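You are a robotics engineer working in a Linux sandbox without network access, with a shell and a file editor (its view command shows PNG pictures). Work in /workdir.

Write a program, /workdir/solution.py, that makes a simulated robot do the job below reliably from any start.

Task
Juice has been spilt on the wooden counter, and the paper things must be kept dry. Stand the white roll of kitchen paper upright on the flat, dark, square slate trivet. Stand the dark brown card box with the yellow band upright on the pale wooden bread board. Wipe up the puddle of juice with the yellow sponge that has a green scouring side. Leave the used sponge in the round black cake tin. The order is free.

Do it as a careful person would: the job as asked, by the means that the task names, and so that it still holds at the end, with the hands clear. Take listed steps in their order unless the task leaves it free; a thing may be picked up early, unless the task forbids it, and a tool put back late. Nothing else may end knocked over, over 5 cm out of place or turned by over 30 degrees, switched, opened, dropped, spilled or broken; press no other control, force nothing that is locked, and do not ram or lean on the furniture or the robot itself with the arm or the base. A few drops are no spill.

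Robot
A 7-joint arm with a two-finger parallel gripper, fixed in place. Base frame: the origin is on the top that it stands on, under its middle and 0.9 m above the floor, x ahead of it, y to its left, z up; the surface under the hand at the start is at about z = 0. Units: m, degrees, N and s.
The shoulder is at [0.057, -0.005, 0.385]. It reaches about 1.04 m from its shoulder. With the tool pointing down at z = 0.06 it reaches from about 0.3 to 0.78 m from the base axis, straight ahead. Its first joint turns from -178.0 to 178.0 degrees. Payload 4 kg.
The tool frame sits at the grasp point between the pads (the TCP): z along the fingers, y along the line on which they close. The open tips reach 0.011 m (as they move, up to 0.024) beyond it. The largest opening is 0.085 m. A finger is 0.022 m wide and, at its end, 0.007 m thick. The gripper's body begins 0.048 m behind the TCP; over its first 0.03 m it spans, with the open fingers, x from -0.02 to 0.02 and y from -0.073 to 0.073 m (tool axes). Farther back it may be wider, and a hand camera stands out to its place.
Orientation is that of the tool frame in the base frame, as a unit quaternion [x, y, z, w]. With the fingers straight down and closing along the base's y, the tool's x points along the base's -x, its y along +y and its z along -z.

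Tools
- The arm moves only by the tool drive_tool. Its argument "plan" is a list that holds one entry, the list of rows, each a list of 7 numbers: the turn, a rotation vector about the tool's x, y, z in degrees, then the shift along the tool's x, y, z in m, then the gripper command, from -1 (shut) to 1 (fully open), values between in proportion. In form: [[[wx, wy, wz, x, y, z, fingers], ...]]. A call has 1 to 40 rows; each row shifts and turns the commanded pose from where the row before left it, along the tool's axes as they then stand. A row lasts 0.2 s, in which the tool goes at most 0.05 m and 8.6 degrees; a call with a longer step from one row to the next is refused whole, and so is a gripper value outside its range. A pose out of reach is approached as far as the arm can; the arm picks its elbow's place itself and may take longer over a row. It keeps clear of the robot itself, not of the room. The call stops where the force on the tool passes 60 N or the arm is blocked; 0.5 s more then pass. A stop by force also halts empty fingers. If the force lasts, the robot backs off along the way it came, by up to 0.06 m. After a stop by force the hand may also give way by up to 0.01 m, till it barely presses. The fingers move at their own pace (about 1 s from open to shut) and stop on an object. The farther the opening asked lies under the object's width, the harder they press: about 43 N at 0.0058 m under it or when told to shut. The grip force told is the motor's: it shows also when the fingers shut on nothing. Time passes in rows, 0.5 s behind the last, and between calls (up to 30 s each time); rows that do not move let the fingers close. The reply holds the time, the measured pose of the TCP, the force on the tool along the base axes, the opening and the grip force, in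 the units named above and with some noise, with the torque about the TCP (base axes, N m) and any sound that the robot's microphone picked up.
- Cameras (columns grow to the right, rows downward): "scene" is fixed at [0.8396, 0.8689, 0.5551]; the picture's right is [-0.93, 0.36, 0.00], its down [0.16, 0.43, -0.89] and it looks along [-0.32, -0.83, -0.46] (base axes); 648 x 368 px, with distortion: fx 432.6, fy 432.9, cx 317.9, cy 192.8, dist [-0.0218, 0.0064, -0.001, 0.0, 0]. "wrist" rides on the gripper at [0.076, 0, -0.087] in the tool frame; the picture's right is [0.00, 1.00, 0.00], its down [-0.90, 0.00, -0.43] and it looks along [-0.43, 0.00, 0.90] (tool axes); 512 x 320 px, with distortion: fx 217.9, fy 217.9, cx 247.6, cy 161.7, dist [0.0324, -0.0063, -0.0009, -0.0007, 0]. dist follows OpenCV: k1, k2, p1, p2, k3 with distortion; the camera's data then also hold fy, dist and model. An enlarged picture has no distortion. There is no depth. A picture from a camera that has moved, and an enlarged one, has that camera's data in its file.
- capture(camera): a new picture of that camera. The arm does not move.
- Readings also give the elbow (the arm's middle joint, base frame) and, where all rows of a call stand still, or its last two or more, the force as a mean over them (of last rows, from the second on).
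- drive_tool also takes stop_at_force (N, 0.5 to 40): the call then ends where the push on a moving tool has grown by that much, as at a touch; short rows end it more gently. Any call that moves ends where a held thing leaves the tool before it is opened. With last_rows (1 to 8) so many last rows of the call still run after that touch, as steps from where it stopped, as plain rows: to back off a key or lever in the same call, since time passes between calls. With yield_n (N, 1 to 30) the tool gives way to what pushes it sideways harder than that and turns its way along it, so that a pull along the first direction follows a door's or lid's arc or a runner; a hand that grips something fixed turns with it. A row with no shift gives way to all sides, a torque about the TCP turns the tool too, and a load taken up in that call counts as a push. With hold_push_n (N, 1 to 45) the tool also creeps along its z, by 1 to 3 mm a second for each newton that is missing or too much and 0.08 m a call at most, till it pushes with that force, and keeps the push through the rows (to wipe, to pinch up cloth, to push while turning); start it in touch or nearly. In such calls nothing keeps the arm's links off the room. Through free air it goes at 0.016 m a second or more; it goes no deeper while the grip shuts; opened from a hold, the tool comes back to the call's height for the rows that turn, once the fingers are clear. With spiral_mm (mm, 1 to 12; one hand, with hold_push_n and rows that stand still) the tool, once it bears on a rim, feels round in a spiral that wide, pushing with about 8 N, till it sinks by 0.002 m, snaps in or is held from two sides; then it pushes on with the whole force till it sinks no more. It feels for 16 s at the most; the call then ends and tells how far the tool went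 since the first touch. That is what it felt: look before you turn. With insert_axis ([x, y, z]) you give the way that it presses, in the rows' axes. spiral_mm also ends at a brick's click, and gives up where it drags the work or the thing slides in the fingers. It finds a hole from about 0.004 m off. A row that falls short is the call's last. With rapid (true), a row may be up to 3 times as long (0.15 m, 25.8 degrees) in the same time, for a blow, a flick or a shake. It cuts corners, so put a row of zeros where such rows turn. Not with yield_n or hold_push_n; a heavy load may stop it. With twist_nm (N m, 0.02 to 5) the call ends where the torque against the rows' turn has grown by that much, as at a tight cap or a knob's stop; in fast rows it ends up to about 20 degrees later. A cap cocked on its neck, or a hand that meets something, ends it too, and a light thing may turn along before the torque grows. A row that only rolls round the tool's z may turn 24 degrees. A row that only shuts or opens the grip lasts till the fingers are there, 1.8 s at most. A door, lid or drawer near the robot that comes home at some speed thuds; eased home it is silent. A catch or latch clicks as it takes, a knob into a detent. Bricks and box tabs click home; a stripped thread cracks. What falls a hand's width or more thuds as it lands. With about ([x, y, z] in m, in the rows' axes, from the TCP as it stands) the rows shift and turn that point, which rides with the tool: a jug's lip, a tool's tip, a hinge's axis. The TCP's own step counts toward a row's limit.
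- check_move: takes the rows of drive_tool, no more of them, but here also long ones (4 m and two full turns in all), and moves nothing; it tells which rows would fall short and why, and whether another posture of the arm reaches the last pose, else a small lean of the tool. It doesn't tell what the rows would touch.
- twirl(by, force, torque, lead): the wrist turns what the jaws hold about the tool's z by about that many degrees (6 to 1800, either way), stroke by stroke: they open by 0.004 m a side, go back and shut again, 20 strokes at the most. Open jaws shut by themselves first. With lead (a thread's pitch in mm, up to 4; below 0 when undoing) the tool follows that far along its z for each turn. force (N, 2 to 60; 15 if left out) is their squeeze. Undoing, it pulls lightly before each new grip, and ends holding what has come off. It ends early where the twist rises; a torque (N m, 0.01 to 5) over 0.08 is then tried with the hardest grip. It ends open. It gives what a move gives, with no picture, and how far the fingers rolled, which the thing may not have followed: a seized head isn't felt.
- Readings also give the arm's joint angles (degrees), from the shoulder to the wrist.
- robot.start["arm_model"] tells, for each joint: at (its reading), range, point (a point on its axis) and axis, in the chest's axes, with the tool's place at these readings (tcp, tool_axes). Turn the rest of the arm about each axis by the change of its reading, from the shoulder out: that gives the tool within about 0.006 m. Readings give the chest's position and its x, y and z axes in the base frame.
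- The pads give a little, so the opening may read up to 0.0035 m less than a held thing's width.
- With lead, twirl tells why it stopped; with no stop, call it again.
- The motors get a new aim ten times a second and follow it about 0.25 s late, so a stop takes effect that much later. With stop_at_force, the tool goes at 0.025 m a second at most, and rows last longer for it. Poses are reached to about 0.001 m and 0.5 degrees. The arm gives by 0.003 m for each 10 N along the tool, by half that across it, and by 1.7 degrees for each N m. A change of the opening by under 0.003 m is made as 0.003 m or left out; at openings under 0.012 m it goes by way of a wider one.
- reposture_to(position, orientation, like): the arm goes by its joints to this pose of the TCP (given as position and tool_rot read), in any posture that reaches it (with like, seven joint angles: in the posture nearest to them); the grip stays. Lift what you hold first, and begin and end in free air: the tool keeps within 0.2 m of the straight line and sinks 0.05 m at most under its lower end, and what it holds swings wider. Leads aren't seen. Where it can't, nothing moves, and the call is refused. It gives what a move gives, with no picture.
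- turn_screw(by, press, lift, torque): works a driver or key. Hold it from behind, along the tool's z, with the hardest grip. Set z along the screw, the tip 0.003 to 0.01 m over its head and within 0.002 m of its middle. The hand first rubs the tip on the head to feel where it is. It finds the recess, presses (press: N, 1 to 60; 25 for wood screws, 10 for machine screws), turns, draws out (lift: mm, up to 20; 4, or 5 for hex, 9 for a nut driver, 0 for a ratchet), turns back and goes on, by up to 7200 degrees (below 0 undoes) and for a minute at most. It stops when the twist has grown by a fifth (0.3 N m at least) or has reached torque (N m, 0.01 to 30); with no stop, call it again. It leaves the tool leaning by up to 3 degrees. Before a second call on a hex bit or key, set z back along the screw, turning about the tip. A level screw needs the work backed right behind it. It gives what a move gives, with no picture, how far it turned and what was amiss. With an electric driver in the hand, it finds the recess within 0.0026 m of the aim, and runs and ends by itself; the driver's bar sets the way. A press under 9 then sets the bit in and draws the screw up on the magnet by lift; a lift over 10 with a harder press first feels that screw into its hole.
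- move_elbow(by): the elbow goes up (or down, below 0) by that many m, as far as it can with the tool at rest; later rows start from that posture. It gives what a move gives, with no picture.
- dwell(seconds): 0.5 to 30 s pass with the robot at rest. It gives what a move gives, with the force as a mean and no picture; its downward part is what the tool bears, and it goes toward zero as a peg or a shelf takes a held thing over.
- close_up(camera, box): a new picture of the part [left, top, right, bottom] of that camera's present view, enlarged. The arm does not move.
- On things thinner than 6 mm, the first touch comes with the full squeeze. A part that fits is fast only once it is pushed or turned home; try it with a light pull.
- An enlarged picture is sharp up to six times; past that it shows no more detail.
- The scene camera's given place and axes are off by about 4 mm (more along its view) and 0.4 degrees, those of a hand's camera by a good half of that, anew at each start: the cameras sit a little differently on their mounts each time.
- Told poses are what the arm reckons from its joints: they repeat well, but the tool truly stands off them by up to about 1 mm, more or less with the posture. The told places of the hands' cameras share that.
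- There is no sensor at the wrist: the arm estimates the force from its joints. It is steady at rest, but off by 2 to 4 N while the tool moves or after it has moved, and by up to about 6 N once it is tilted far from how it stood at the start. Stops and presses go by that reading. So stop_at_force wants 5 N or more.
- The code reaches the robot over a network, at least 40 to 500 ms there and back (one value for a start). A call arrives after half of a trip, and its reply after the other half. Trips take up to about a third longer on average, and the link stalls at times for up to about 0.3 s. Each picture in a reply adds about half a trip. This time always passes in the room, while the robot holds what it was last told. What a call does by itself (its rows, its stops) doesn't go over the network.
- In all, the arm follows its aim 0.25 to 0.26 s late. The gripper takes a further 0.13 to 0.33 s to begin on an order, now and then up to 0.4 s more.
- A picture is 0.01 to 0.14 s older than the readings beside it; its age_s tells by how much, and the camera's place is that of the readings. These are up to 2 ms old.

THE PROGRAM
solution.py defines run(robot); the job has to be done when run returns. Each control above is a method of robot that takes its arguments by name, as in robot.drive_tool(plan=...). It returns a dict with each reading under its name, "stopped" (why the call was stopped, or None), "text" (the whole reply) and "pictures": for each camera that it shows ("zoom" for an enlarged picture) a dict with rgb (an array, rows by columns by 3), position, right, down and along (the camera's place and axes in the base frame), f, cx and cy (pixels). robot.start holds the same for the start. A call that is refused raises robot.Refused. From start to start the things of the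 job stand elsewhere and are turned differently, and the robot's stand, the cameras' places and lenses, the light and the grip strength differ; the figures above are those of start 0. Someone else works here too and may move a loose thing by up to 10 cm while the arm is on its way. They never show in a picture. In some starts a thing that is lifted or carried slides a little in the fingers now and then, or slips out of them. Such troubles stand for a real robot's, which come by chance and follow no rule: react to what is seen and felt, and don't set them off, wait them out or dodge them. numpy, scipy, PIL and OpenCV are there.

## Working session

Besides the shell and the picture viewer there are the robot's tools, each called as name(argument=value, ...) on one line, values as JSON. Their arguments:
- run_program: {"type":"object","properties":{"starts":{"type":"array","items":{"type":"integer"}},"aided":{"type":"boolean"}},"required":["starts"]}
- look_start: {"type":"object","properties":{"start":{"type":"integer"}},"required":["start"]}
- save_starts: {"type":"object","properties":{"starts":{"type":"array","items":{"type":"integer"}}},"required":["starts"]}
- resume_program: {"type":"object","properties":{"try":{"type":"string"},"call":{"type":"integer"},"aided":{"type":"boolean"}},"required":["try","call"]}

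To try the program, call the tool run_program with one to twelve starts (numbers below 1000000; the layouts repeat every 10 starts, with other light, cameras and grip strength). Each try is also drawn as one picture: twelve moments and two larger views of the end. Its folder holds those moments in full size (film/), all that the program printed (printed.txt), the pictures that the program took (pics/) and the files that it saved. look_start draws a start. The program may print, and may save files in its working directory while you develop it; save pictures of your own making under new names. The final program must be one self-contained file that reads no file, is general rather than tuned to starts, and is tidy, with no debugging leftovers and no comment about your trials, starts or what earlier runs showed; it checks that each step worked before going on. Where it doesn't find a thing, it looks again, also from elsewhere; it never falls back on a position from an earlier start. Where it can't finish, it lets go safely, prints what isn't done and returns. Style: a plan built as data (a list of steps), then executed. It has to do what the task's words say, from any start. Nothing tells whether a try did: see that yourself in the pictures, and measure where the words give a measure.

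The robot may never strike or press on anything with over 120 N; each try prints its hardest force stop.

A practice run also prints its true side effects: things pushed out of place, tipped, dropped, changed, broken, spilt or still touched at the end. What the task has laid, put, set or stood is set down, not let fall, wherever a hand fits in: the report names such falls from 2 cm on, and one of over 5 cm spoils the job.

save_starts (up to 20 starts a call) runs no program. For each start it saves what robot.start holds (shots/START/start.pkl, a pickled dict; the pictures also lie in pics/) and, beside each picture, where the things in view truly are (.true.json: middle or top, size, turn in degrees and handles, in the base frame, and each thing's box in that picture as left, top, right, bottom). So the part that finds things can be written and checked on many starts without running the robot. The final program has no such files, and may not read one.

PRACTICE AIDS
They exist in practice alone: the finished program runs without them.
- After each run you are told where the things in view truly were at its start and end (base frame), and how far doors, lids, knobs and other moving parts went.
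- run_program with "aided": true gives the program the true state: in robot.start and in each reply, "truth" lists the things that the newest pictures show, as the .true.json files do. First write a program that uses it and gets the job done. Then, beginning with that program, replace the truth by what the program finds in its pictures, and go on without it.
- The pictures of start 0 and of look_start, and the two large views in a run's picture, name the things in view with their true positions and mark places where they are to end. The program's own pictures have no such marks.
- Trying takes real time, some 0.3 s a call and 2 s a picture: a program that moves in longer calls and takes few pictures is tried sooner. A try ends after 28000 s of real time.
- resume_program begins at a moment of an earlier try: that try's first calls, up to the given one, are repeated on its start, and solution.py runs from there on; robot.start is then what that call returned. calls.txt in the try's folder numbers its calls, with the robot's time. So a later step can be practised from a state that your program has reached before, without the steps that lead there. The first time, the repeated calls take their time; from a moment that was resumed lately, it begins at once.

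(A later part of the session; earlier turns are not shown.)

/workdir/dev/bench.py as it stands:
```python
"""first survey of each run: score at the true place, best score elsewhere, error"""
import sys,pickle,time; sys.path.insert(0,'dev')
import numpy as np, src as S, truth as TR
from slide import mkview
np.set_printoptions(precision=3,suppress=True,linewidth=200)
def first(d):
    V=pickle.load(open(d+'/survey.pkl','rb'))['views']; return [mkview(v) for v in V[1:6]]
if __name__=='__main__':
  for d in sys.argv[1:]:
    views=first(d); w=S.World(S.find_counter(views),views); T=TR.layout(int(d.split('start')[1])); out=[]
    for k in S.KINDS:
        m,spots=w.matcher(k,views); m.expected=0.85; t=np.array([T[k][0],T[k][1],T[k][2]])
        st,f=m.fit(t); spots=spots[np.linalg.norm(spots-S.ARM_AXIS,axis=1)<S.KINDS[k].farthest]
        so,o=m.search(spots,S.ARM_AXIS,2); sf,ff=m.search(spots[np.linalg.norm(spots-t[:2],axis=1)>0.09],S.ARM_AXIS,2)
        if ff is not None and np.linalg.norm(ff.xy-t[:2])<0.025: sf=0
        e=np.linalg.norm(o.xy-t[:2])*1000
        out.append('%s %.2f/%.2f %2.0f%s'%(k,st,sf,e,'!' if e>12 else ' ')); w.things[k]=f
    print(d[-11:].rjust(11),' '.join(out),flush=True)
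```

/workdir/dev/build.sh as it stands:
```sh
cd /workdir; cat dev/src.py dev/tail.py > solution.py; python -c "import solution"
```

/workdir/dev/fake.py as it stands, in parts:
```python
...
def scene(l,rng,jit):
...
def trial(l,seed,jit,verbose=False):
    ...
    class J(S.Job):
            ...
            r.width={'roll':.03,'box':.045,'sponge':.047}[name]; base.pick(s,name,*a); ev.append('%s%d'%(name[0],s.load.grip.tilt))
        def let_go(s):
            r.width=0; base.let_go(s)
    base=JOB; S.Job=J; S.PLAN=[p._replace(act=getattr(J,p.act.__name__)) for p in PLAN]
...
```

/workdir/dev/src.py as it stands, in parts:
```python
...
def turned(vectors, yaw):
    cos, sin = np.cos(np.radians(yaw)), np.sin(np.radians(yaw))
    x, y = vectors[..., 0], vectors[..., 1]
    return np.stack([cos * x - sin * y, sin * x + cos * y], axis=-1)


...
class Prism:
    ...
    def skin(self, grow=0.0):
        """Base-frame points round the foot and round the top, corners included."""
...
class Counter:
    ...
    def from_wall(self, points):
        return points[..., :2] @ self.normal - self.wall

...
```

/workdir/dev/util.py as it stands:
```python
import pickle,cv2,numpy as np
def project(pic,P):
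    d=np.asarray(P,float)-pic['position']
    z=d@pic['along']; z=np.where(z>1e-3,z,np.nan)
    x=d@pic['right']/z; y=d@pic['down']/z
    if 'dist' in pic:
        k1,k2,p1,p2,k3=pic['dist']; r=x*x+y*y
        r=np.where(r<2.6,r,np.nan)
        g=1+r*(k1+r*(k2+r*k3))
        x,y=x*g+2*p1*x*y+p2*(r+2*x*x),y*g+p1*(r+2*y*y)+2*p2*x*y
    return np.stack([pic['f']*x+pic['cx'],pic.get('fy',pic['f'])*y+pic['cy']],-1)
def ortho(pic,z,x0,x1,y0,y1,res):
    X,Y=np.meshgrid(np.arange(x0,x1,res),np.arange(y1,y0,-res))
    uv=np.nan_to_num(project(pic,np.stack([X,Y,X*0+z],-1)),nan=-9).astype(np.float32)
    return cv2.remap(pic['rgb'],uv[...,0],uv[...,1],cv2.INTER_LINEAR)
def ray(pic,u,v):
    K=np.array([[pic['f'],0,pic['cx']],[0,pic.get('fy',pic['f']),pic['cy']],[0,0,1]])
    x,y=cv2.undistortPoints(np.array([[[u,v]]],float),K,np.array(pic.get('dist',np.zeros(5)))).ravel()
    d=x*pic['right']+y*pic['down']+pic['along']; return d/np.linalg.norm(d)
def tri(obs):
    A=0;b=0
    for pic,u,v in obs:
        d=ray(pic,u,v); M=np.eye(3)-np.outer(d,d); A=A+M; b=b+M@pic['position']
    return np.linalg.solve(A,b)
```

```bash
cd /workdir && sed -i 's/def let_go(s):/def let_go(s, rise):/; s/base.let_go(s)/base.let_go(s, rise)/' dev/fake.py && cat dev/fake.py && time python dev/fake.py base 2>&1 | tail -40; (cat dev/src.py dev/tail.py dev/inject.py; echo "MODE='late'") > solution.py
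```

```text
"""offline planner test: kinematic robot, true world"""
import sys,time,pickle; sys.path.insert(0,'dev')
import numpy as np, src as S, truth as TR
from scipy.spatial.transform import Rotation as Rot
np.set_printoptions(precision=3,suppress=True,linewidth=200)
TOAST={0:0.811,1:0.911,3:0.911,4:0.861,6:0.911,7:1.011,9:0.961,2:1.011,5:1.011,8:0.911}
class Robot:
    class Refused(Exception): pass
    def __init__(s,l):
        s.start=pickle.load(open(f'shots/{l}/start.pkl','rb')); s.k=S.Arm(s); s.q=np.radians(s.start['joint angles']); s.p=np.array(s.start['position']); s.R=Rot.from_quat(s.start['tool_rot']); s.op=0.085; s.log=[]; s.rows=0; s.width=0
    def st(s,stopped=None): return {'position':s.p.tolist(),'tool_rot':s.R.as_quat().tolist(),'joint angles':np.degrees(s.q).tolist(),'opening':s.op,'stopped':stopped,'contact_force':[0,0,0],'grip_force':20 if s.width and s.op==s.width else 0}
    def drive_tool(s,plan,**kw):
        rows=plan[0]; assert 0<len(rows)<=40
        if kw.get('stop_at_force')==6: rows=rows[:-2]
        for r in rows:
            assert np.linalg.norm(r[:3])<=8.6 and np.linalg.norm(r[3:6])<=.05,r
            s.p=s.p+s.R.apply(r[3:6]); s.R=s.R*Rot.from_rotvec(r[:3],degrees=True); y,pt,_=s.R.as_euler('ZYX',degrees=True)
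            q=s.k.inverse(s.q,np.r_[s.p,y,-pt]); assert q is not None,('unreach',s.p); s.q=q; s.log.append(np.degrees(q)); s.rows+=1
            w=(r[6]+1)*0.0425; s.op=max(w,s.width) if w<0.046 else w
        return s.st()
    def capture(s,camera): return {'pictures':{'wrist':None}}
    def reposture_to(s,position,orientation,like):
        s.p=np.array(position); s.R=Rot.from_quat(orientation); s.q=np.radians(like); return s.st()
def scene(l,rng,jit):
    T=TR.layout(l); a,d=TR.WALL[l]; n=S.heading(a+90.); w=S.World.__new__(S.World); w.counter=S.Counter(n,-d)
    w.cells,w.fine_cells=w.counter.cells(.01),w.counter.cells(.003); w.things={k:S.KINDS[k].shape.at(T[k][:2],T[k][2]) for k in S.KINDS}
    pc=w.things['roll'].xy+0.14*n; w.spill=np.linalg.norm(w.fine_cells-pc,axis=-1)<0.042; w.wet=w.spill.copy()
    to=S.Prism(.33,.17,.19).at(S.heading(a*1.)*TOAST[l]+n*(0.179-d),a); w.clutter=S.cKDTree(w.cells[to.sideways(w.cells)<-0.01])
    for k in jit:
        for _ in range(300):
            t=w.things[k]; c=t.at(t.xy+S.heading(rng.uniform(0,360))*rng.uniform(.03,.1),t.yaw+(rng.uniform(0,180) if k in('box','sponge') else rng.uniform(-15,15))); P=c.skin()
            if w.distance(P,(k,)).min()>.012 and w.counter.from_wall(P).max()<.535+.03*(k=='board') and c.sideways(w.juice).min()>0.02 and all(c.sideways(o.skin()).min()>.012 for m,o in w.things.items() if m!=k) and np.linalg.norm(c.xy-S.ARM_AXIS)>.26: w.things[k]=c; break
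    return w
def trial(l,seed,jit,verbose=False):
    rng=np.random.default_rng(seed); r=Robot(l); w=scene(l,rng,jit); ev=[]
    S.debug=(lambda *a: print('   ',*[str(x).replace('\n','') for x in a])) if verbose else (lambda *a:None)
    S.print=lambda m: (ev.append(m) if not m.startswith('Now') else None, verbose and print(m))
    class J(S.Job):
        def view(s,*a,**k): return None
        def sag(s,p): return 0.0
        def take_in(s,v): pass
        def watch(s,n): return True
        def look(s,v,target=None): return True
        def get_bearings(s):
            s.world=w; s.planner=S.Planner(s.arm,w); s.arm.straighten(s.survey_pose(w.counter,*S.SURVEYS[0][-1])); w.map_juice=lambda v: w.wet.fill(False)
        def pick(s,name,*a):
            r.width={'roll':.03,'box':.045,'sponge':.047}[name]; base.pick(s,name,*a); ev.append('%s%d'%(name[0],s.load.grip.tilt))
        def let_go(s, rise):
            r.width=0; base.let_go(s, rise)
    base=JOB; S.Job=J; S.PLAN=[p._replace(act=getattr(J,p.act.__name__)) for p in PLAN]
    t=time.time()
    if verbose: print({k:(v.xy.round(3),round(v.yaw)) for k,v in w.things.items()})
    S.run(r); L=np.array(r.log); T=w.things
    off=[round(np.linalg.norm(T[a].xy-T[b].xy)*1000) if a in T else None for a,b in(('roll','trivet'),('box','board'),('sponge','tin'))]
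    print(l,seed,' '.join(e[:60] for e in ev),off,'q2min %.0f q3 %.0f q5 %.0f q7 %.0f'%(L[:,1].min(),*np.abs(L[:,[2,4,6]]).max(0)),'rows',r.rows,'%.0fs'%(time.time()-t),flush=True)
JOB,PLAN=S.Job,S.PLAN
if __name__=='__main__':
    if sys.argv[1]=='base':
        for l in range(10): trial(l,0,[])
    elif sys.argv[1]=='one': trial(int(sys.argv[2]),int(sys.argv[3]),list(S.KINDS) if int(sys.argv[3]) else [],True)
    else:
        for seed in range(int(sys.argv[1]),int(sys.argv[2])):
            for l in range(10): trial(l,seed,list(S.KINDS))
0 0 r0 b20 s0 All done. [0, 0, 0] q2min 6 q3 38 q5 47 q7 143 rows 537 3s
1 0 r0 b35 s0 All done. [0, 0, 0] q2min 7 q3 50 q5 60 q7 126 rows 574 3s
2 0 r0 b35 s0 All done. [0, 0, 0] q2min 6 q3 44 q5 58 q7 163 rows 530 3s
3 0 r0 b0 b20 s-12 All done. [0, 30, 0] q2min 7 q3 26 q5 43 q7 125 rows 637 8s
4 0 r0 b0 b20 s0 All done. [0, 0, 0] q2min 7 q3 45 q5 38 q7 124 rows 624 7s
5 0 r0   Trouble: there is no clear way within reach   Trouble: there is no clear way within reach s0 b35 All done. [14, 0, 0] q2min 7 q3 45 q5 27 q7 120 rows 580 25s
6 0 r0 b20 s0 All done. [0, 0, 0] q2min 6 q3 47 q5 43 q7 162 rows 495 3s
7 0 r0 b0 b48 s0 All done. [0, 10, 0] q2min 6 q3 35 q5 30 q7 131 rows 655 5s
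8 0 r0 b0 b48 s0 All done. [0, 0, 0] q2min 6 q3 43 q5 42 q7 102 rows 618 8s
9 0 r0 b0 b35 s0 All done. [0, 0, 0] q2min 6 q3 28 q5 26 q7 137 rows 644 6s
real	1m10.032s
user	1m10.058s
sys	0m0.147s
```

run_program(starts=[38,165,22,23,24,26], aided=true)

```text
start 38: the program ran to its end; ended at 402 s after 216 calls; force stops 0; side effects: none; picture: runs/024_start38/film.png
truly, at the start (base frame, m): kitchen roll middle [0.414, 0.44, 0.135], turned 137.0 degrees; trivet middle [0.559, 0.318, 0.004], turned -135.0 degrees; chicory box middle [0.245, 0.388, 0.08], turned -56.0 degrees; bread board middle [0.528, 0.797, 0.007], turned -139.0 degrees; sponge middle [0.079, 0.264, 0.016]; cake tin middle [0.403, 0.163, 0.038], turned -135.0 degrees; toaster browning dial middle [0.616, 0.432, 0.038], turned to 100.0 degrees (shut 0.0, open 250.0)
truly, at the end (base frame, m): kitchen roll middle [0.557, 0.321, 0.143], turned 137.0 degrees; trivet middle [0.559, 0.318, 0.004], turned -135.0 degrees; chicory box middle [0.484, 0.734, 0.094], turned -120.0 degrees; bread board middle [0.528, 0.797, 0.007], turned -139.0 degrees; sponge middle [0.404, 0.163, 0.02]; cake tin middle [0.403, 0.163, 0.038], turned -135.0 degrees
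truly, parts that move: toaster browning dial turns from 0 (shut) to 250 (open) degrees: 100 at the start, 100 to 100 on the way, 100 at the end; toaster lever slides from 0 (shut) to 76 (open) mm: -0 at the start, -0 to -0 on the way, -0 at the end; toaster cancel button slides from 0 (shut) to 2 (open) mm: -0 at the start, -0 to -0 on the way, -0 at the end
shift roll [0.045 0.008]
  Trouble: the hand did not arrive: stopped in row 6: the force on the tool changed by as much as was asked; the commanded pose now lies on the row's line, as far along as the tool got
shift box [ 0.047 -0.05 ]
  Trouble: the box is not properly in the fingers
  Trouble: the box has slid in the fingers
shift sponge [-0.006  0.032]
  Trouble: the sponge is not properly in the fingers
All done.
cpu 34

start 165: the program ran to its end; ended at 408 s after 213 calls; force stops 0; side effects: none; picture: runs/024_start165/film.png
truly, at the start (base frame, m): kitchen roll middle [0.595, 0.441, 0.135], turned -47.0 degrees; trivet middle [0.711, 0.32, 0.004], turned 144.0 degrees; chicory box middle [0.571, 0.156, 0.08], turned -13.0 degrees; bread board middle [0.606, 0.722, 0.007], turned -142.0 degrees; sponge middle [0.169, 0.236, 0.016]; cake tin middle [0.402, 0.055, 0.038], turned 126.0 degrees
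truly, at the end (base frame, m): kitchen roll middle [0.692, 0.317, 0.143], turned -49.0 degrees; trivet middle [0.711, 0.32, 0.004], turned 144.0 degrees; chicory box middle [0.604, 0.724, 0.094], turned -127.0 degrees; bread board middle [0.606, 0.722, 0.007], turned -142.0 degrees; cake tin middle [0.402, 0.055, 0.038], turned 126.0 degrees; toaster lever middle [0.834, 0.551, 0.125], slid to -0.0 (shut 0.0, open 0.076); toaster browning dial middle [0.757, 0.432, 0.038], turned to 100.0 degrees (shut 0.0, open 250.0); toaster middle [0.856, 0.574, 0.095], turned -45.0 degrees
truly, parts that move: toaster lever slides from 0 (shut) to 76 (open) mm: -0 at the start, -0 to -0 on the way, -0 at the end; toaster browning dial turns from 0 (shut) to 250 (open) degrees: 100 at the start, 100 to 100 on the way, 100 at the end; toaster cancel button slides from 0 (shut) to 2 (open) mm: -0 at the start, -0 to -0 on the way, -0 at the end
shift roll [-0.065 -0.002]
  Trouble: the roll is not properly in the fingers
shift box [-0.044  0.03 ]
  Trouble: the hand did not arrive: stopped in row 8: the force on the tool changed by as much as was asked; the commanded pose now lies on the row's line, as far along as the tool got
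shift sponge [0.005 0.04 ]
  Trouble: the hand did not arrive: stopped in row 8: the force on the tool changed by as much as was asked; the commanded pose now lies on the row's line, as far along as the tool got
All done.
cpu 34

start 22: the program ran to its end; ended at 351 s after 189 calls; force stops 0; side effects: none; picture: runs/024_start22/film.png
truly, at the start (base frame, m): kitchen roll middle [0.568, 0.427, 0.135], turned -135.0 degrees; trivet middle [0.7, 0.318, 0.004], turned -135.0 degrees; chicory box middle [0.296, 0.225, 0.08], turned -57.0 degrees; bread board middle [0.676, 0.675, 0.007], turned -138.0 degrees; sponge middle [0.426, 0.34, 0.016]; cake tin middle [0.379, -0.003, 0.038], turned -128.0 degrees
truly, at the end (base frame, m): kitchen roll middle [0.694, 0.317, 0.143], turned -152.0 degrees; trivet middle [0.7, 0.318, 0.004], turned -135.0 degrees; chicory box middle [0.672, 0.676, 0.094], turned -132.0 degrees; bread board middle [0.676, 0.675, 0.007], turned -138.0 degrees; sponge middle [0.378, -0.004, 0.02]; cake tin middle [0.379, -0.003, 0.038], turned -128.0 degrees; toaster lever middle [0.834, 0.551, 0.125], slid to -0.0 (shut 0.0, open 0.076); toaster browning dial middle [0.757, 0.432, 0.038], turned to 100.0 degrees (shut 0.0, open 250.0); toaster middle [0.856, 0.574, 0.095], turned -45.0 degrees
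truly, parts that move: toaster lever slides from 0 (shut) to 76 (open) mm: -0 at the start, -0 to -0 on the way, -0 at the end; toaster browning dial turns from 0 (shut) to 250 (open) degrees: 100 at the start, 100 to 100 on the way, 100 at the end; toaster cancel button slides from 0 (shut) to 2 (open) mm: -0 at the start, -0 to -0 on the way, -0 at the end; apple juice bottle wire bail turns from 0 (shut) to 105 (open) degrees: 0 at the start, 0 to 0 on the way, 0 at the end
shift roll [-0.049 -0.04 ]
  Trouble: the roll is not properly in the fingers
shift box [-0.006 -0.041]
  Trouble: the box is not properly in the fingers
shift sponge [ 0.046 -0.049]
  Trouble: the sponge is not properly in the fingers
All done.
cpu 25

start 23: the program ran to its end; ended at 427 s after 197 calls; force stops 0; side effects: none; picture: runs/024_start23/film.png
truly, at the start (base frame, m): kitchen roll middle [0.604, -0.1, 0.135], turned 180.0 degrees; trivet middle [0.559, -0.284, 0.004], turned -172.0 degrees; chicory box middle [0.45, 0.049, 0.08], turned 46.0 degrees; bread board middle [0.922, 0.056, 0.007], turned -21.0 degrees; sponge middle [0.29, 0.059, 0.016]; cake tin middle [0.259, -0.206, 0.038], turned 119.0 degrees
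truly, at the end (base frame, m): kitchen roll middle [0.557, -0.281, 0.143], turned -168.0 degrees; trivet middle [0.559, -0.284, 0.004], turned -172.0 degrees; chicory box middle [0.891, 0.071, 0.094], turned 4.0 degrees; bread board middle [0.922, 0.056, 0.007], turned -21.0 degrees; sponge middle [0.269, -0.194, 0.02]; cake tin middle [0.259, -0.206, 0.038], turned 119.0 degrees; toaster lever middle [0.88, -0.2, 0.125], slid to -0.0 (shut 0.0, open 0.076); toaster middle [0.911, -0.2, 0.095], turned -90.0 degrees; toaster browning dial middle [0.741, -0.23, 0.038], turned to 100.0 degrees (shut 0.0, open 250.0)
truly, parts that move: toaster lever slides from 0 (shut) to 76 (open) mm: -0 at the start, -0 to -0 on the way, -0 at the end; toaster browning dial turns from 0 (shut) to 250 (open) degrees: 100 at the start, 100 to 100 on the way, 100 at the end; toaster cancel button slides from 0 (shut) to 2 (open) mm: -0 at the start, -0 to -0 on the way, -0 at the end
shift roll [0.051 0.037]
  Trouble: the roll is not properly in the fingers
shift box [0.013 0.025]
shift sponge [ 0.046 -0.065]
  Trouble: the sponge is not properly in the fingers
All done.
cpu 30

start 24: the program ran to its end; ended at 427 s after 209 calls; force stops 0; side effects: none; picture: runs/024_start24/film.png
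truly, at the start (base frame, m): kitchen roll middle [0.537, -0.005, 0.135], turned 11.0 degrees; trivet middle [0.57, -0.17, 0.004], turned 180.0 degrees; chicory box middle [0.344, 0.025, 0.08], turned 142.0 degrees; bread board middle [0.862, 0.135, 0.007], turned -27.0 degrees; sponge middle [0.413, 0.16, 0.016]; cake tin middle [0.35, -0.17, 0.038], turned 180.0 degrees
truly, at the end (base frame, m): kitchen roll middle [0.572, -0.171, 0.143], turned 12.0 degrees; trivet middle [0.57, -0.17, 0.004], turned 180.0 degrees; chicory box middle [0.889, 0.128, 0.094], turned -12.0 degrees; bread board middle [0.862, 0.135, 0.007], turned -27.0 degrees; sponge middle [0.353, -0.173, 0.02]; cake tin middle [0.35, -0.17, 0.038], turned 180.0 degrees
truly, parts that move: toaster lever slides from 0 (shut) to 76 (open) mm: -0 at the start, -0 to -0 on the way, -0 at the end; toaster browning dial turns from 0 (shut) to 250 (open) degrees: 100 at the start, 100 to 100 on the way, 100 at the end; toaster cancel button slides from 0 (shut) to 2 (open) mm: -0 at the start, -0 to -0 on the way, -0 at the end
shift roll [-0.027  0.002]
  Trouble: the hand did not arrive: stopped in row 6: the force on the tool changed by as much as was asked; the commanded pose now lies on the row's line, as far along as the tool got
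  Trouble: the roll is not properly in the fingers
  Trouble: there is no clear way within reach
  Trouble: there is no clear way within reach
shift sponge [-0.042 -0.002]
  Trouble: the hand did not arrive: stopped in row 9: the force on the tool changed by as much as was asked; the commanded pose now lies on the row's line, as far along as the tool got
shift box [ 0.022 -0.017]
All done.
cpu 31

start 26: the program ran to its end; ended at 376 s after 188 calls; force stops 0; side effects: none; picture: runs/024_start26/film.png
truly, at the start (base frame, m): kitchen roll middle [0.604, -0.05, 0.135], turned 180.0 degrees; trivet middle [0.642, -0.218, 0.004], turned 93.0 degrees; chicory box middle [0.297, -0.024, 0.08], turned -94.0 degrees; bread board middle [0.846, 0.094, 0.007], turned 157.0 degrees; sponge middle [0.41, 0.01, 0.016]; cake tin middle [0.4, -0.22, 0.038], turned 180.0 degrees; toaster browning dial middle [0.741, -0.18, 0.038], turned to 100.0 degrees (shut 0.0, open 250.0)
truly, at the end (base frame, m): kitchen roll middle [0.643, -0.216, 0.143], turned 175.0 degrees; trivet middle [0.642, -0.218, 0.004], turned 93.0 degrees; chicory box middle [0.849, 0.096, 0.094], turned 171.0 degrees; bread board middle [0.846, 0.094, 0.007], turned 157.0 degrees; sponge middle [0.407, -0.224, 0.02]; cake tin middle [0.404, -0.226, 0.038], turned 178.0 degrees; toaster lever middle [0.88, -0.15, 0.125], slid to -0.0 (shut 0.0, open 0.076); toaster middle [0.911, -0.15, 0.095], turned -90.0 degrees
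truly, parts that move: toaster browning dial turns from 0 (shut) to 250 (open) degrees: 100 at the start, 100 to 100 on the way, 100 at the end; toaster lever slides from 0 (shut) to 76 (open) mm: -0 at the start, -0 to -0 on the way, -0 at the end; toaster cancel button slides from 0 (shut) to 2 (open) mm: -0 at the start, -0 to -0 on the way, -0 at the end
shift roll [-0.037  0.027]
  Trouble: the hand did not arrive: stopped in row 6: the force on the tool changed by as much as was asked; the commanded pose now lies on the row's line, as far along as the tool got
shift box [0.029 0.086]
  Trouble: the box has slid in the fingers
shift sponge [ 0.06  -0.056]
  Trouble: the sponge is not properly in the fingers
All done.
cpu 24
```

```bash
cd /workdir && grep -n "locate tin\|Trouble\|Now\|shift\|stopped" runs/024_start26/log.txt | cut -c1-260 | head -150
```

```text
16:    locate tin 0.84 (0.85) [ 0.403 -0.219  0.     0.   ]
23:Now: stand the kitchen roll on the trivet
31:    locate tin? 0.89 (0.34) [ 0.403 -0.219  0.     0.   ]
35:shift roll [-0.037  0.027]
37:  #19 drive t=47 [0.6067, -0.0222, 0.2889] [-0.8, 37.5, 3.0, 74.9, -1.9, 67.6, 93.9] F [-0.6, -1.0, -0.1] op 0.0552 0.1 stopped in row 6: the force on the tool changed by as much as was aske 
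38:  Trouble: the hand did not arrive: stopped in row 6: the force on the tool changed by as much as was asked; the commanded pose now lies on the row's line, as far along as the tool got
59:    locate tin 0.84 (1.00) [ 0.402 -0.22   0.     0.   ]
63:Now: stand the kitchen roll on the trivet
71:    locate tin? 0.98 (0.34) [ 0.403 -0.219  0.     0.   ]
83:    locate tin? 1.00 (0.28) [ 0.403 -0.219  0.     0.   ]
88:    locate tin? 0.94 (0.25) [ 0.409 -0.218  0.     0.   ]
90:  #44 drive t=91 [0.6815, -0.2188, 0.2708] [-24.0, 56.5, -14.8, 41.7, 12.6, 82.9, 99.0] F [-0.8, -0.8, 0.9] op 0.03 28.7 stopped in row 8: the force on the tool changed by as much as was aske 
115:    locate tin 0.81 (1.00) [ 0.402 -0.22   0.     0.   ]
119:Now: stand the box on the bread board
128:shift box [0.029 0.086]
145:  Trouble: the box has slid in the fingers
170:    locate tin 0.81 (0.97) [ 0.407 -0.225  0.     0.   ]
174:Now: stand the box on the bread board
181:    locate tin? 0.63 (0.47) [ 0.406 -0.23   0.     0.   ]
212:  #108 drive t=215 [0.8212, 0.0999, 0.1514] [21.2, 66.2, 32.0, 50.1, -28.8, 50.5, -5.1] F [-0.8, -0.4, -1.6] op 0.0448 28.0 stopped in row 9: the force on the tool changed by as much as was aske 
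236:    locate tin 0.86 (1.00) [ 0.407 -0.225  0.     0.   ]
240:Now: wipe up the juice with the sponge
248:shift sponge [ 0.06  -0.056]
252:  Trouble: the sponge is not properly in the fingers
276:    locate tin 0.88 (1.00) [ 0.407 -0.225  0.     0.   ]
280:Now: wipe up the juice with the sponge
296:  #157 drive t=307 [0.5859, 0.0348, 0.0324] [7.7, 58.2, 6.8, 89.5, -10.6, 33.0, -0.9] F [-1.5, 1.1, 2.9] op 0.0464 6.9 stopped in row 11: the force on the tool changed by as much as was ask 
313:Now: leave the sponge in the cake tin
319:    locate tin? 0.95 (0.25) [ 0.404 -0.227  0.     0.   ]
323:    locate tin? 0.95 (0.47) [ 0.406 -0.227  0.     0.   ]
326:  #173 drive t=350 [0.4069, -0.2245, 0.0353] [-39.1, 51.9, -8.6, 112.9, 23.8, 16.7, 97.9] F [-1.5, 0.0, 2.6] op 0.0464 7.5 stopped in row 26: the force on the tool changed by as much as was ask 
350:    locate tin 0.88 (1.00) [ 0.407 -0.225  0.     0.   ]
```

View /workdir/runs/024_start26/film.png

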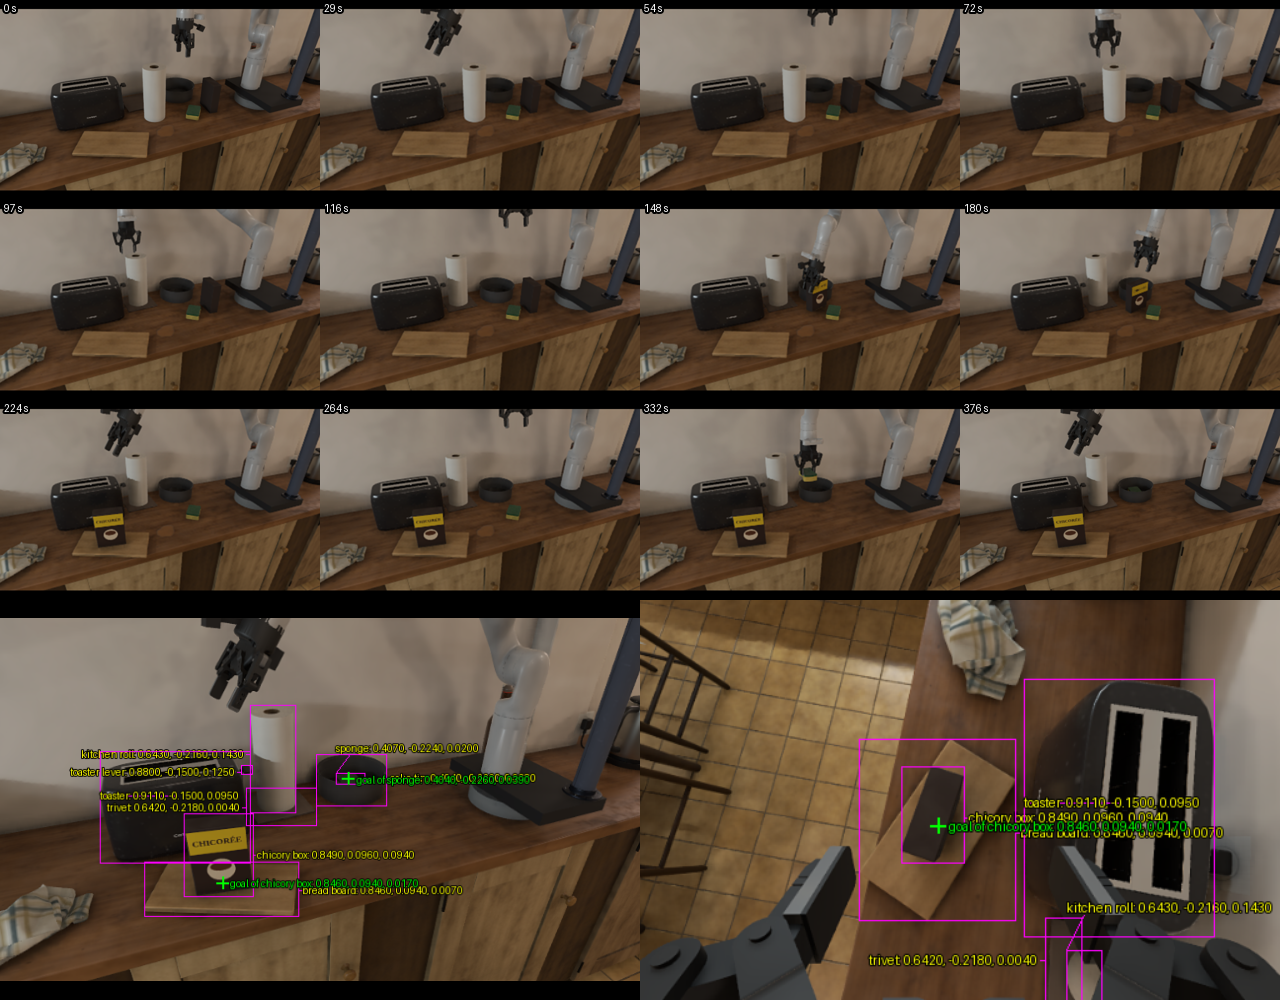

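```bash
cd /workdir && sh dev/build.sh && (timeout 560 python dev/fake.py 1 3 > /tmp/f1.txt 2>&1 & timeout 560 python dev/fake.py 3 5 > /tmp/f2.txt 2>&1; wait); cat /tmp/f1.txt /tmp/f2.txt | sed 's/Trouble: there is no clear way within reach/NW/g' | cut -c1-260
```

```text
0 1 r0 b0 s0 All done. [0, 73, 0] q2min 8 q3 44 q5 43 q7 108 rows 524 3s
1 1 r0 b0 b20 s0 All done. [0, 0, 0] q2min 6 q3 52 q5 60 q7 144 rows 686 5s
2 1 r0 b0 b35 s12 All done. [0, 20, 0] q2min 6 q3 55 q5 44 q7 135 rows 664 5s
3 1 r0 b0 b48 s0 All done. [0, 0, 0] q2min 7 q3 49 q5 49 q7 122 rows 652 8s
4 1 r0 b0 b20 s0 All done. [0, 0, 0] q2min 6 q3 49 q5 55 q7 108 rows 617 5s
5 1   NW   NW   NW   NW s0   NW   NW b35   NW   NW Not done: stand the kitchen roll on the trivet [174, 61, 0] q2min 10 q3 48 q5 48 q7 117 rows 711 16s
6 1 r0 b0 b20 s0 All done. [0, 0, 0] q2min 6 q3 34 q5 26 q7 119 rows 635 5s
7 1 r0 b0 b48 s0 All done. [0, 51, 0] q2min 6 q3 27 q5 27 q7 123 rows 652 5s
8 1 r0 b0 b48 s0 All done. [0, 20, 0] q2min 6 q3 29 q5 24 q7 102 rows 618 6s
9 1 r0 b0 b35 s0 All done. [0, 0, 0] q2min 7 q3 29 q5 26 q7 117 rows 618 5s
0 2 r0 b0 b20 s0 All done. [0, 0, 0] q2min 7 q3 29 q5 25 q7 117 rows 604 5s
1 2 r0 b20 s0 All done. [0, 30, 0] q2min 6 q3 28 q5 27 q7 144 rows 496 3s
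2 2 r0 b35 s0 All done. [0, 41, 0] q2min 7 q3 41 q5 58 q7 160 rows 585 3s
3 2 r0 b20 s0 All done. [0, 0, 0] q2min 6 q3 44 q5 28 q7 129 rows 603 4s
4 2 r0 b0 s0 All done. [0, 50, 0] q2min 6 q3 49 q5 63 q7 109 rows 532 4s
5 2   NW   NW   NW   NW s0   NW   NW b0 b48   NW   NW Not done: stand the kitchen roll on the trivet [173, 0, 0] q2min 10 q3 43 q5 42 q7 117 rows 819 20s
6 2 r0 b0 b20 s0 All done. [0, 0, 0] q2min 7 q3 30 q5 26 q7 116 rows 657 7s
7 2 r0 b0 b35 s0 All done. [0, 82, 0] q2min 7 q3 48 q5 38 q7 122 rows 660 6s
8 2 r0 b20 s0 All done. [0, 61, 0] q2min 7 q3 44 q5 27 q7 102 rows 502 4s
9 2 r0 b0 b48 s0 All done. [0, 0, 0] q2min 8 q3 47 q5 53 q7 116 rows 670 6s
0 3 r0 b0 b20 s0 All done. [0, 0, 0] q2min 6 q3 29 q5 25 q7 116 rows 634 5s
1 3 r0 b35 s0 All done. [0, 20, 0] q2min 7 q3 40 q5 51 q7 141 rows 555 3s
2 3 r0   NW   NW s0 b0 b35 All done. [0, 0, 0] q2min 9 q3 27 q5 27 q7 131 rows 716 17s
3 3 r0 b0 b35 s0 All done. [0, 0, 0] q2min 6 q3 44 q5 45 q7 122 rows 675 9s
4 3 r0 b0 b35 s0 All done. [0, 0, 0] q2min 7 q3 29 q5 27 q7 120 rows 598 6s
5 3 r0 b0 b48 s0 All done. [0, 0, 0] q2min 6 q3 35 q5 30 q7 120 rows 745 7s
6 3 r0 b0 b20 s0 All done. [0, 0, 0] q2min 6 q3 41 q5 30 q7 116 rows 625 5s
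7 3 r0 b0   NW b48 s0 All done. [0, 60, 0] q2min 6 q3 25 q5 28 q7 122 rows 679 5s
8 3 r0 b0 b48 s0 All done. [0, 0, 0] q2min 7 q3 45 q5 37 q7 114 rows 651 7s
9 3 r0   NW   NW s0   NW   NW   NW   NW Not done: stand the box on the bread board [0, 642, 0] q2min 8 q3 26 q5 26 q7 119 rows 563 7s
0 4 r0 b0   NW   NW   NW   NW   NW   NW Not done: wipe up the juice with the sponge; leave the spong [0, 10, 158] q2min 8 q3 29 q5 25 q7 108 rows 482 6s
1 4 r0 b20   NW   NW   NW   NW   NW   NW Not done: wipe up the juice with the sponge; leave the spong [0, 22, 150] q2min 12 q3 36 q5 28 q7 122 rows 505 6s
2 4 r0 b0 b48 s0 All done. [0, 0, 0] q2min 7 q3 31 q5 46 q7 119 rows 669 5s
3 4 r0 b0 b20 s0 All done. [0, 0, 0] q2min 6 q3 29 q5 37 q7 133 rows 653 5s
4 4 r0 b0 s0 All done. [0, 50, 0] q2min 8 q3 29 q5 36 q7 127 rows 502 3s
5 4 r0 b0 b35 s0 All done. [0, 61, 0] q2min 6 q3 44 q5 34 q7 142 rows 694 7s
6 4 r0 b0 b20 s0 All done. [0, 10, 0] q2min 6 q3 29 q5 38 q7 141 rows 647 5s
7 4 r0 b0   NW b48 s0 All done. [0, 60, 0] q2min 11 q3 24 q5 28 q7 122 rows 679 5s
8 4 r0 b20 s0 All done. [0, 71, 0] q2min 7 q3 37 q5 24 q7 116 rows 486 4s
9 4 r0   NW   NW s0   NW   NW   NW   NW Not done: stand the box on the bread board [0, 605, 0] q2min 10 q3 40 q5 36 q7 116 rows 558 7s
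```

```bash
cd /workdir && cat dev/why.py; cat dev/lay.py; cat dev/truth.py; cat > dev/draw.py <<'EOF'
import sys; sys.path.insert(0,'dev')
import numpy as np, cv2, fake as F, src as S
def draw(l,seed):
    w=F.scene(l,np.random.default_rng(seed),list(S.KINDS) if seed else [])
    im=np.full((420,640,3),255,np.uint8); n=w.counter.normal; f=S.turned(n,-90)
    P=lambda p: np.stack([(p[...,:2]-S.ARM_AXIS)@f*480+80, 360-w.counter.from_wall(p)*480],-1).round().astype(np.int32)
    cv2.line(im,(0,360),(640,360),(0,0,0),2); cv2.line(im,(0,360-257),(640,360-257),(0,0,0),1)
    for p in w.clutter.data: cv2.circle(im,tuple(P(p).tolist()),2,(120,120,120),-1)
    for p in w.juice: cv2.circle(im,tuple(P(p).tolist()),1,(0,180,255),-1)
    for k,t in [*w.things.items(),*[('',s) for s in S.STAND]]:
        cv2.polylines(im,[cv2.convexHull(P(t.skin()))],True,(200,0,0),1); cv2.putText(im,k,tuple((P(t.xy)-[20,0]).tolist()),0,.45,(0,0,200))
    for r in (.3,.71): cv2.circle(im,tuple(P(S.ARM_AXIS).tolist()),int(r*480),(0,200,0),1)
    cv2.putText(im,f'{l} {seed}',(5,400),0,.8,(0,0,0)); return im
a=[draw(*map(int,x.split(','))) for x in sys.argv[1:]]
if len(a)%2: a.append(a[0]*0)
cv2.imwrite('a.png',np.vstack([np.hstack(a[i:i+2]) for i in range(0,len(a),2)]))
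EOF
python dev/draw.py 5,1 5,2 9,3 9,4 0,4 1,4
```

```text
"""why routes fail: why.py L SEED"""
import sys,collections; sys.path.insert(0,'dev')
import numpy as np, src as S, fake as F
from itertools import compress
def route(self,start,joints,work,opening,load):
    r=_route(self,start,joints,work,opening,load)
    if r is None:
        C=collections.Counter(); ends=np.array([start,work[0]]); eg,ss=self.clearance(ends,opening,load)-.003,S.strain(ends)[0]
        for way in self.ways(*ends,load):
            poses=S.subdivide(way,.02,7); near=np.linalg.norm(poses[:,None,:2]-ends[:,:2],axis=-1)<.05
            if (S.strain(poses)>near[:,0]*(ss+.003)).any(): C['strain']+=1; continue
            if (self.clearance(poses,opening,load)<np.where(near,eg,np.inf).min(1,initial=self.TRAVEL)).any(): C['clear']+=1; continue
            if sum(v for k,v in C.items() if k[0] in 'qlji')>24: C['untried']+=1; continue
            low,high=np.minimum(S.EASY_JOINTS[:,0],joints-S.JOINT_SLACK),np.maximum(S.EASY_JOINTS[:,1],joints+S.JOINT_SLACK); q=joints; why='link'
            for p in S.subdivide([*way,*work],.03,8):
                f=self.arm.inverse(q,p)
                if f is None: why='ik'; break
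                bad=(f<low)|(f>high)
                if bad.any(): why='q%d%s'%(np.argmax(bad)+1,'-' if (f<low).any() else '+'); break
                if (abs(f-q)>.3).any(): why='jump'; break
                q=f
            C[why]+=1
        print('FAIL',load and load.name,start.round(2),work[0].round(2),np.degrees(joints).round()[[1,2,4]],dict(C),flush=True); N[0]+=1
        if N[0]>=int(sys.argv[3]): sys.exit()
    return r
N=[0]; _route=S.Planner.route; S.Planner.route=route
F.trial(int(sys.argv[1]),int(sys.argv[2]),list(S.KINDS) if int(sys.argv[2]) else [])
"""tint layers of the first survey with the true outline: lay.py name run [run...]"""
import sys,pickle; sys.path.insert(0,'dev')
import numpy as np, cv2, src as S, truth as TR
from bench import first
name=sys.argv[1]; rows=[]
for d in sys.argv[2:]:
    views=first(d); w=S.World(S.find_counter(views),views); T=TR.layout(int(d.split('start')[1]))
    w.things={k:S.KINDS[k].shape.at(T[k][:2],T[k][2]) for k in S.KINDS}
    m,_=w.matcher(name,views); a=[];b=[]
    for v,l in m.layers:
        im=np.dstack([np.nan_to_num(l,nan=0)*255]*3).astype(np.uint8); im[np.isnan(l)]=(90,0,0)
        c=cv2.findContours(v.covered([w.things[name].skin()]).astype(np.uint8),0,1)[0]; cv2.drawContours(im,c,-1,(0,0,255),1)
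        b.append(cv2.resize(im,(384,240))); a.append(cv2.resize(v.camera['rgb'][:,:,::-1],(384,240)))
    rows+=[np.hstack(a),np.hstack(b)]
cv2.imwrite('dev/a.png',np.vstack(rows))
import json,pickle,numpy as np,cv2
from util import *
NAMES={'kitchen roll':'roll','trivet':'trivet','chicory box':'box','bread board':'board','sponge':'sponge','cake tin':'tin'}
def conv(things):
    o={}
    for t in things:
        if t['name'] in NAMES:
            yaw=t.get('yaw')
            if 'corners' in t:
                c=np.array(t['corners'])[:,:2]; e=[c[1]-c[0],c[2]-c[1]]; e=max(e,key=np.linalg.norm); yaw=np.degrees(np.arctan2(e[1],e[0]))
            o[NAMES[t['name']]]=(t['centre'][0],t['centre'][1],yaw,t['centre'][2],t.get('tilt',0))
    return o
def layout(l):
    T={}
    for s in range(l%10,40,10):
        for c in ['scene','wrist']:
            T.update(conv(json.load(open(f'/workdir/shots/{s}/pics/000_{c}.true.json'))['things']))
    return T
# wall angle, distance of the wall from the origin
WALL={0:(0,.279),1:(0,.379),2:(45,.379),3:(0,.379),4:(0,.279),5:(45,.379),6:(0,.329),7:(0,.379),8:(45,.279),9:(0,.329)}
```

View /workdir/a.png

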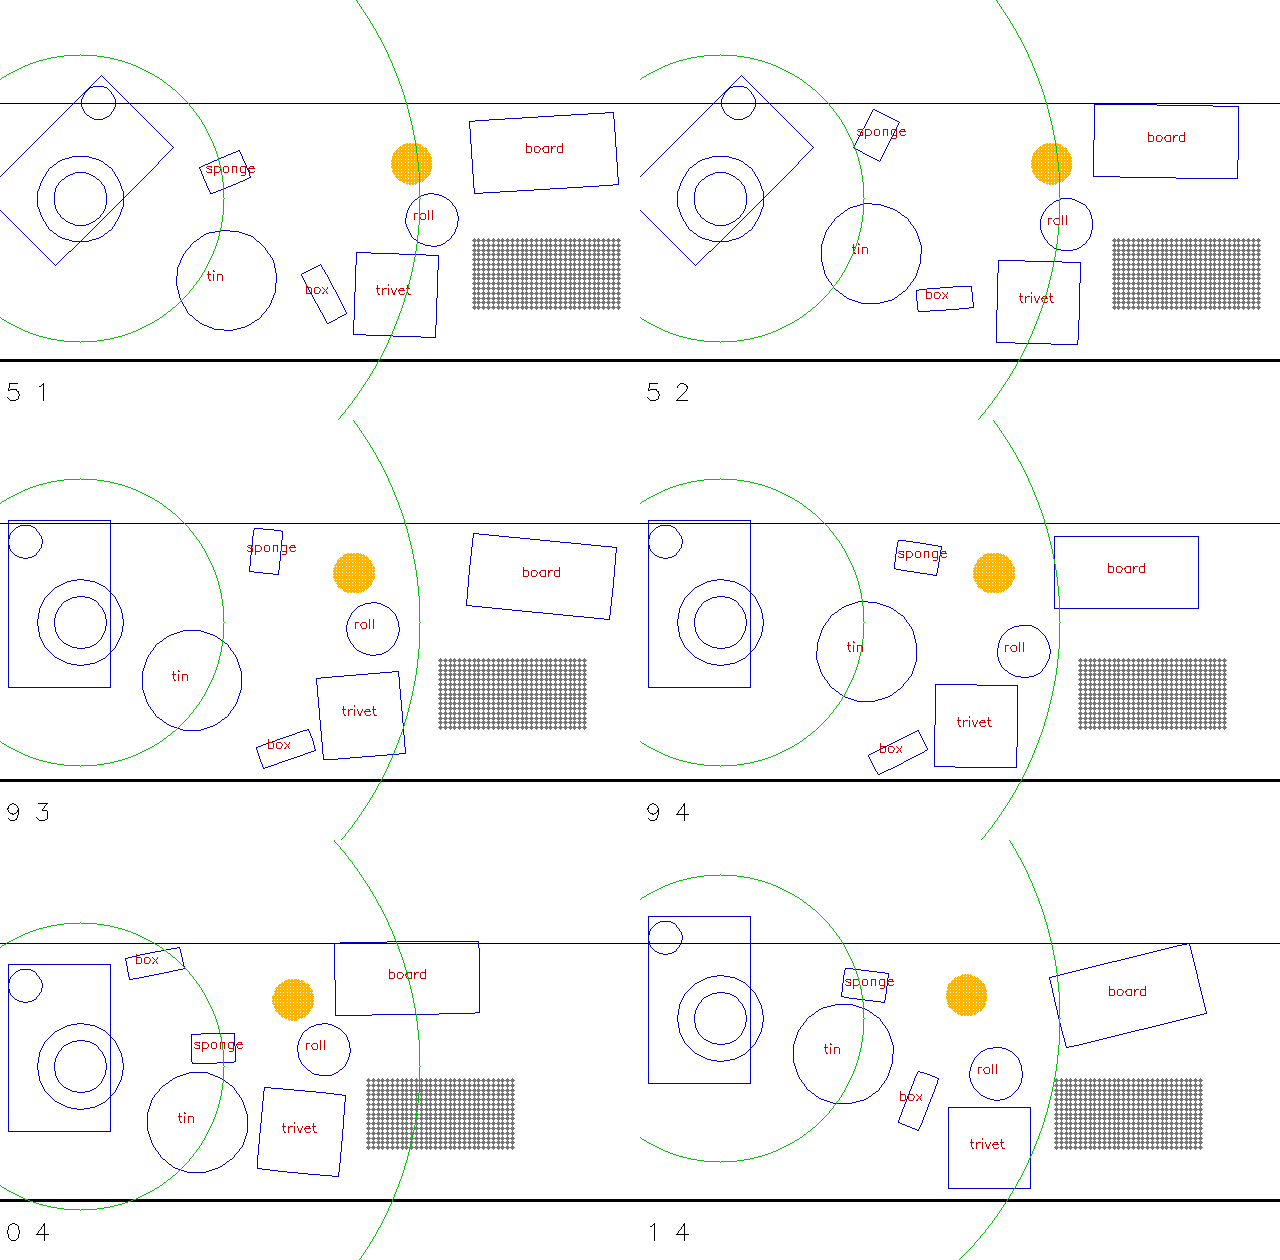

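```bash
cd /workdir && python dev/draw.py 0,0 1,0 2,0 3,0 4,0 5,0 6,0 7,0 8,0 9,0 && python -c "
import cv2; a=cv2.imread('a.png'); cv2.imwrite('a.png',cv2.resize(a,None,fx=.75,fy=.75,interpolation=cv2.INTER_AREA))"
```

```text
(no output)
```

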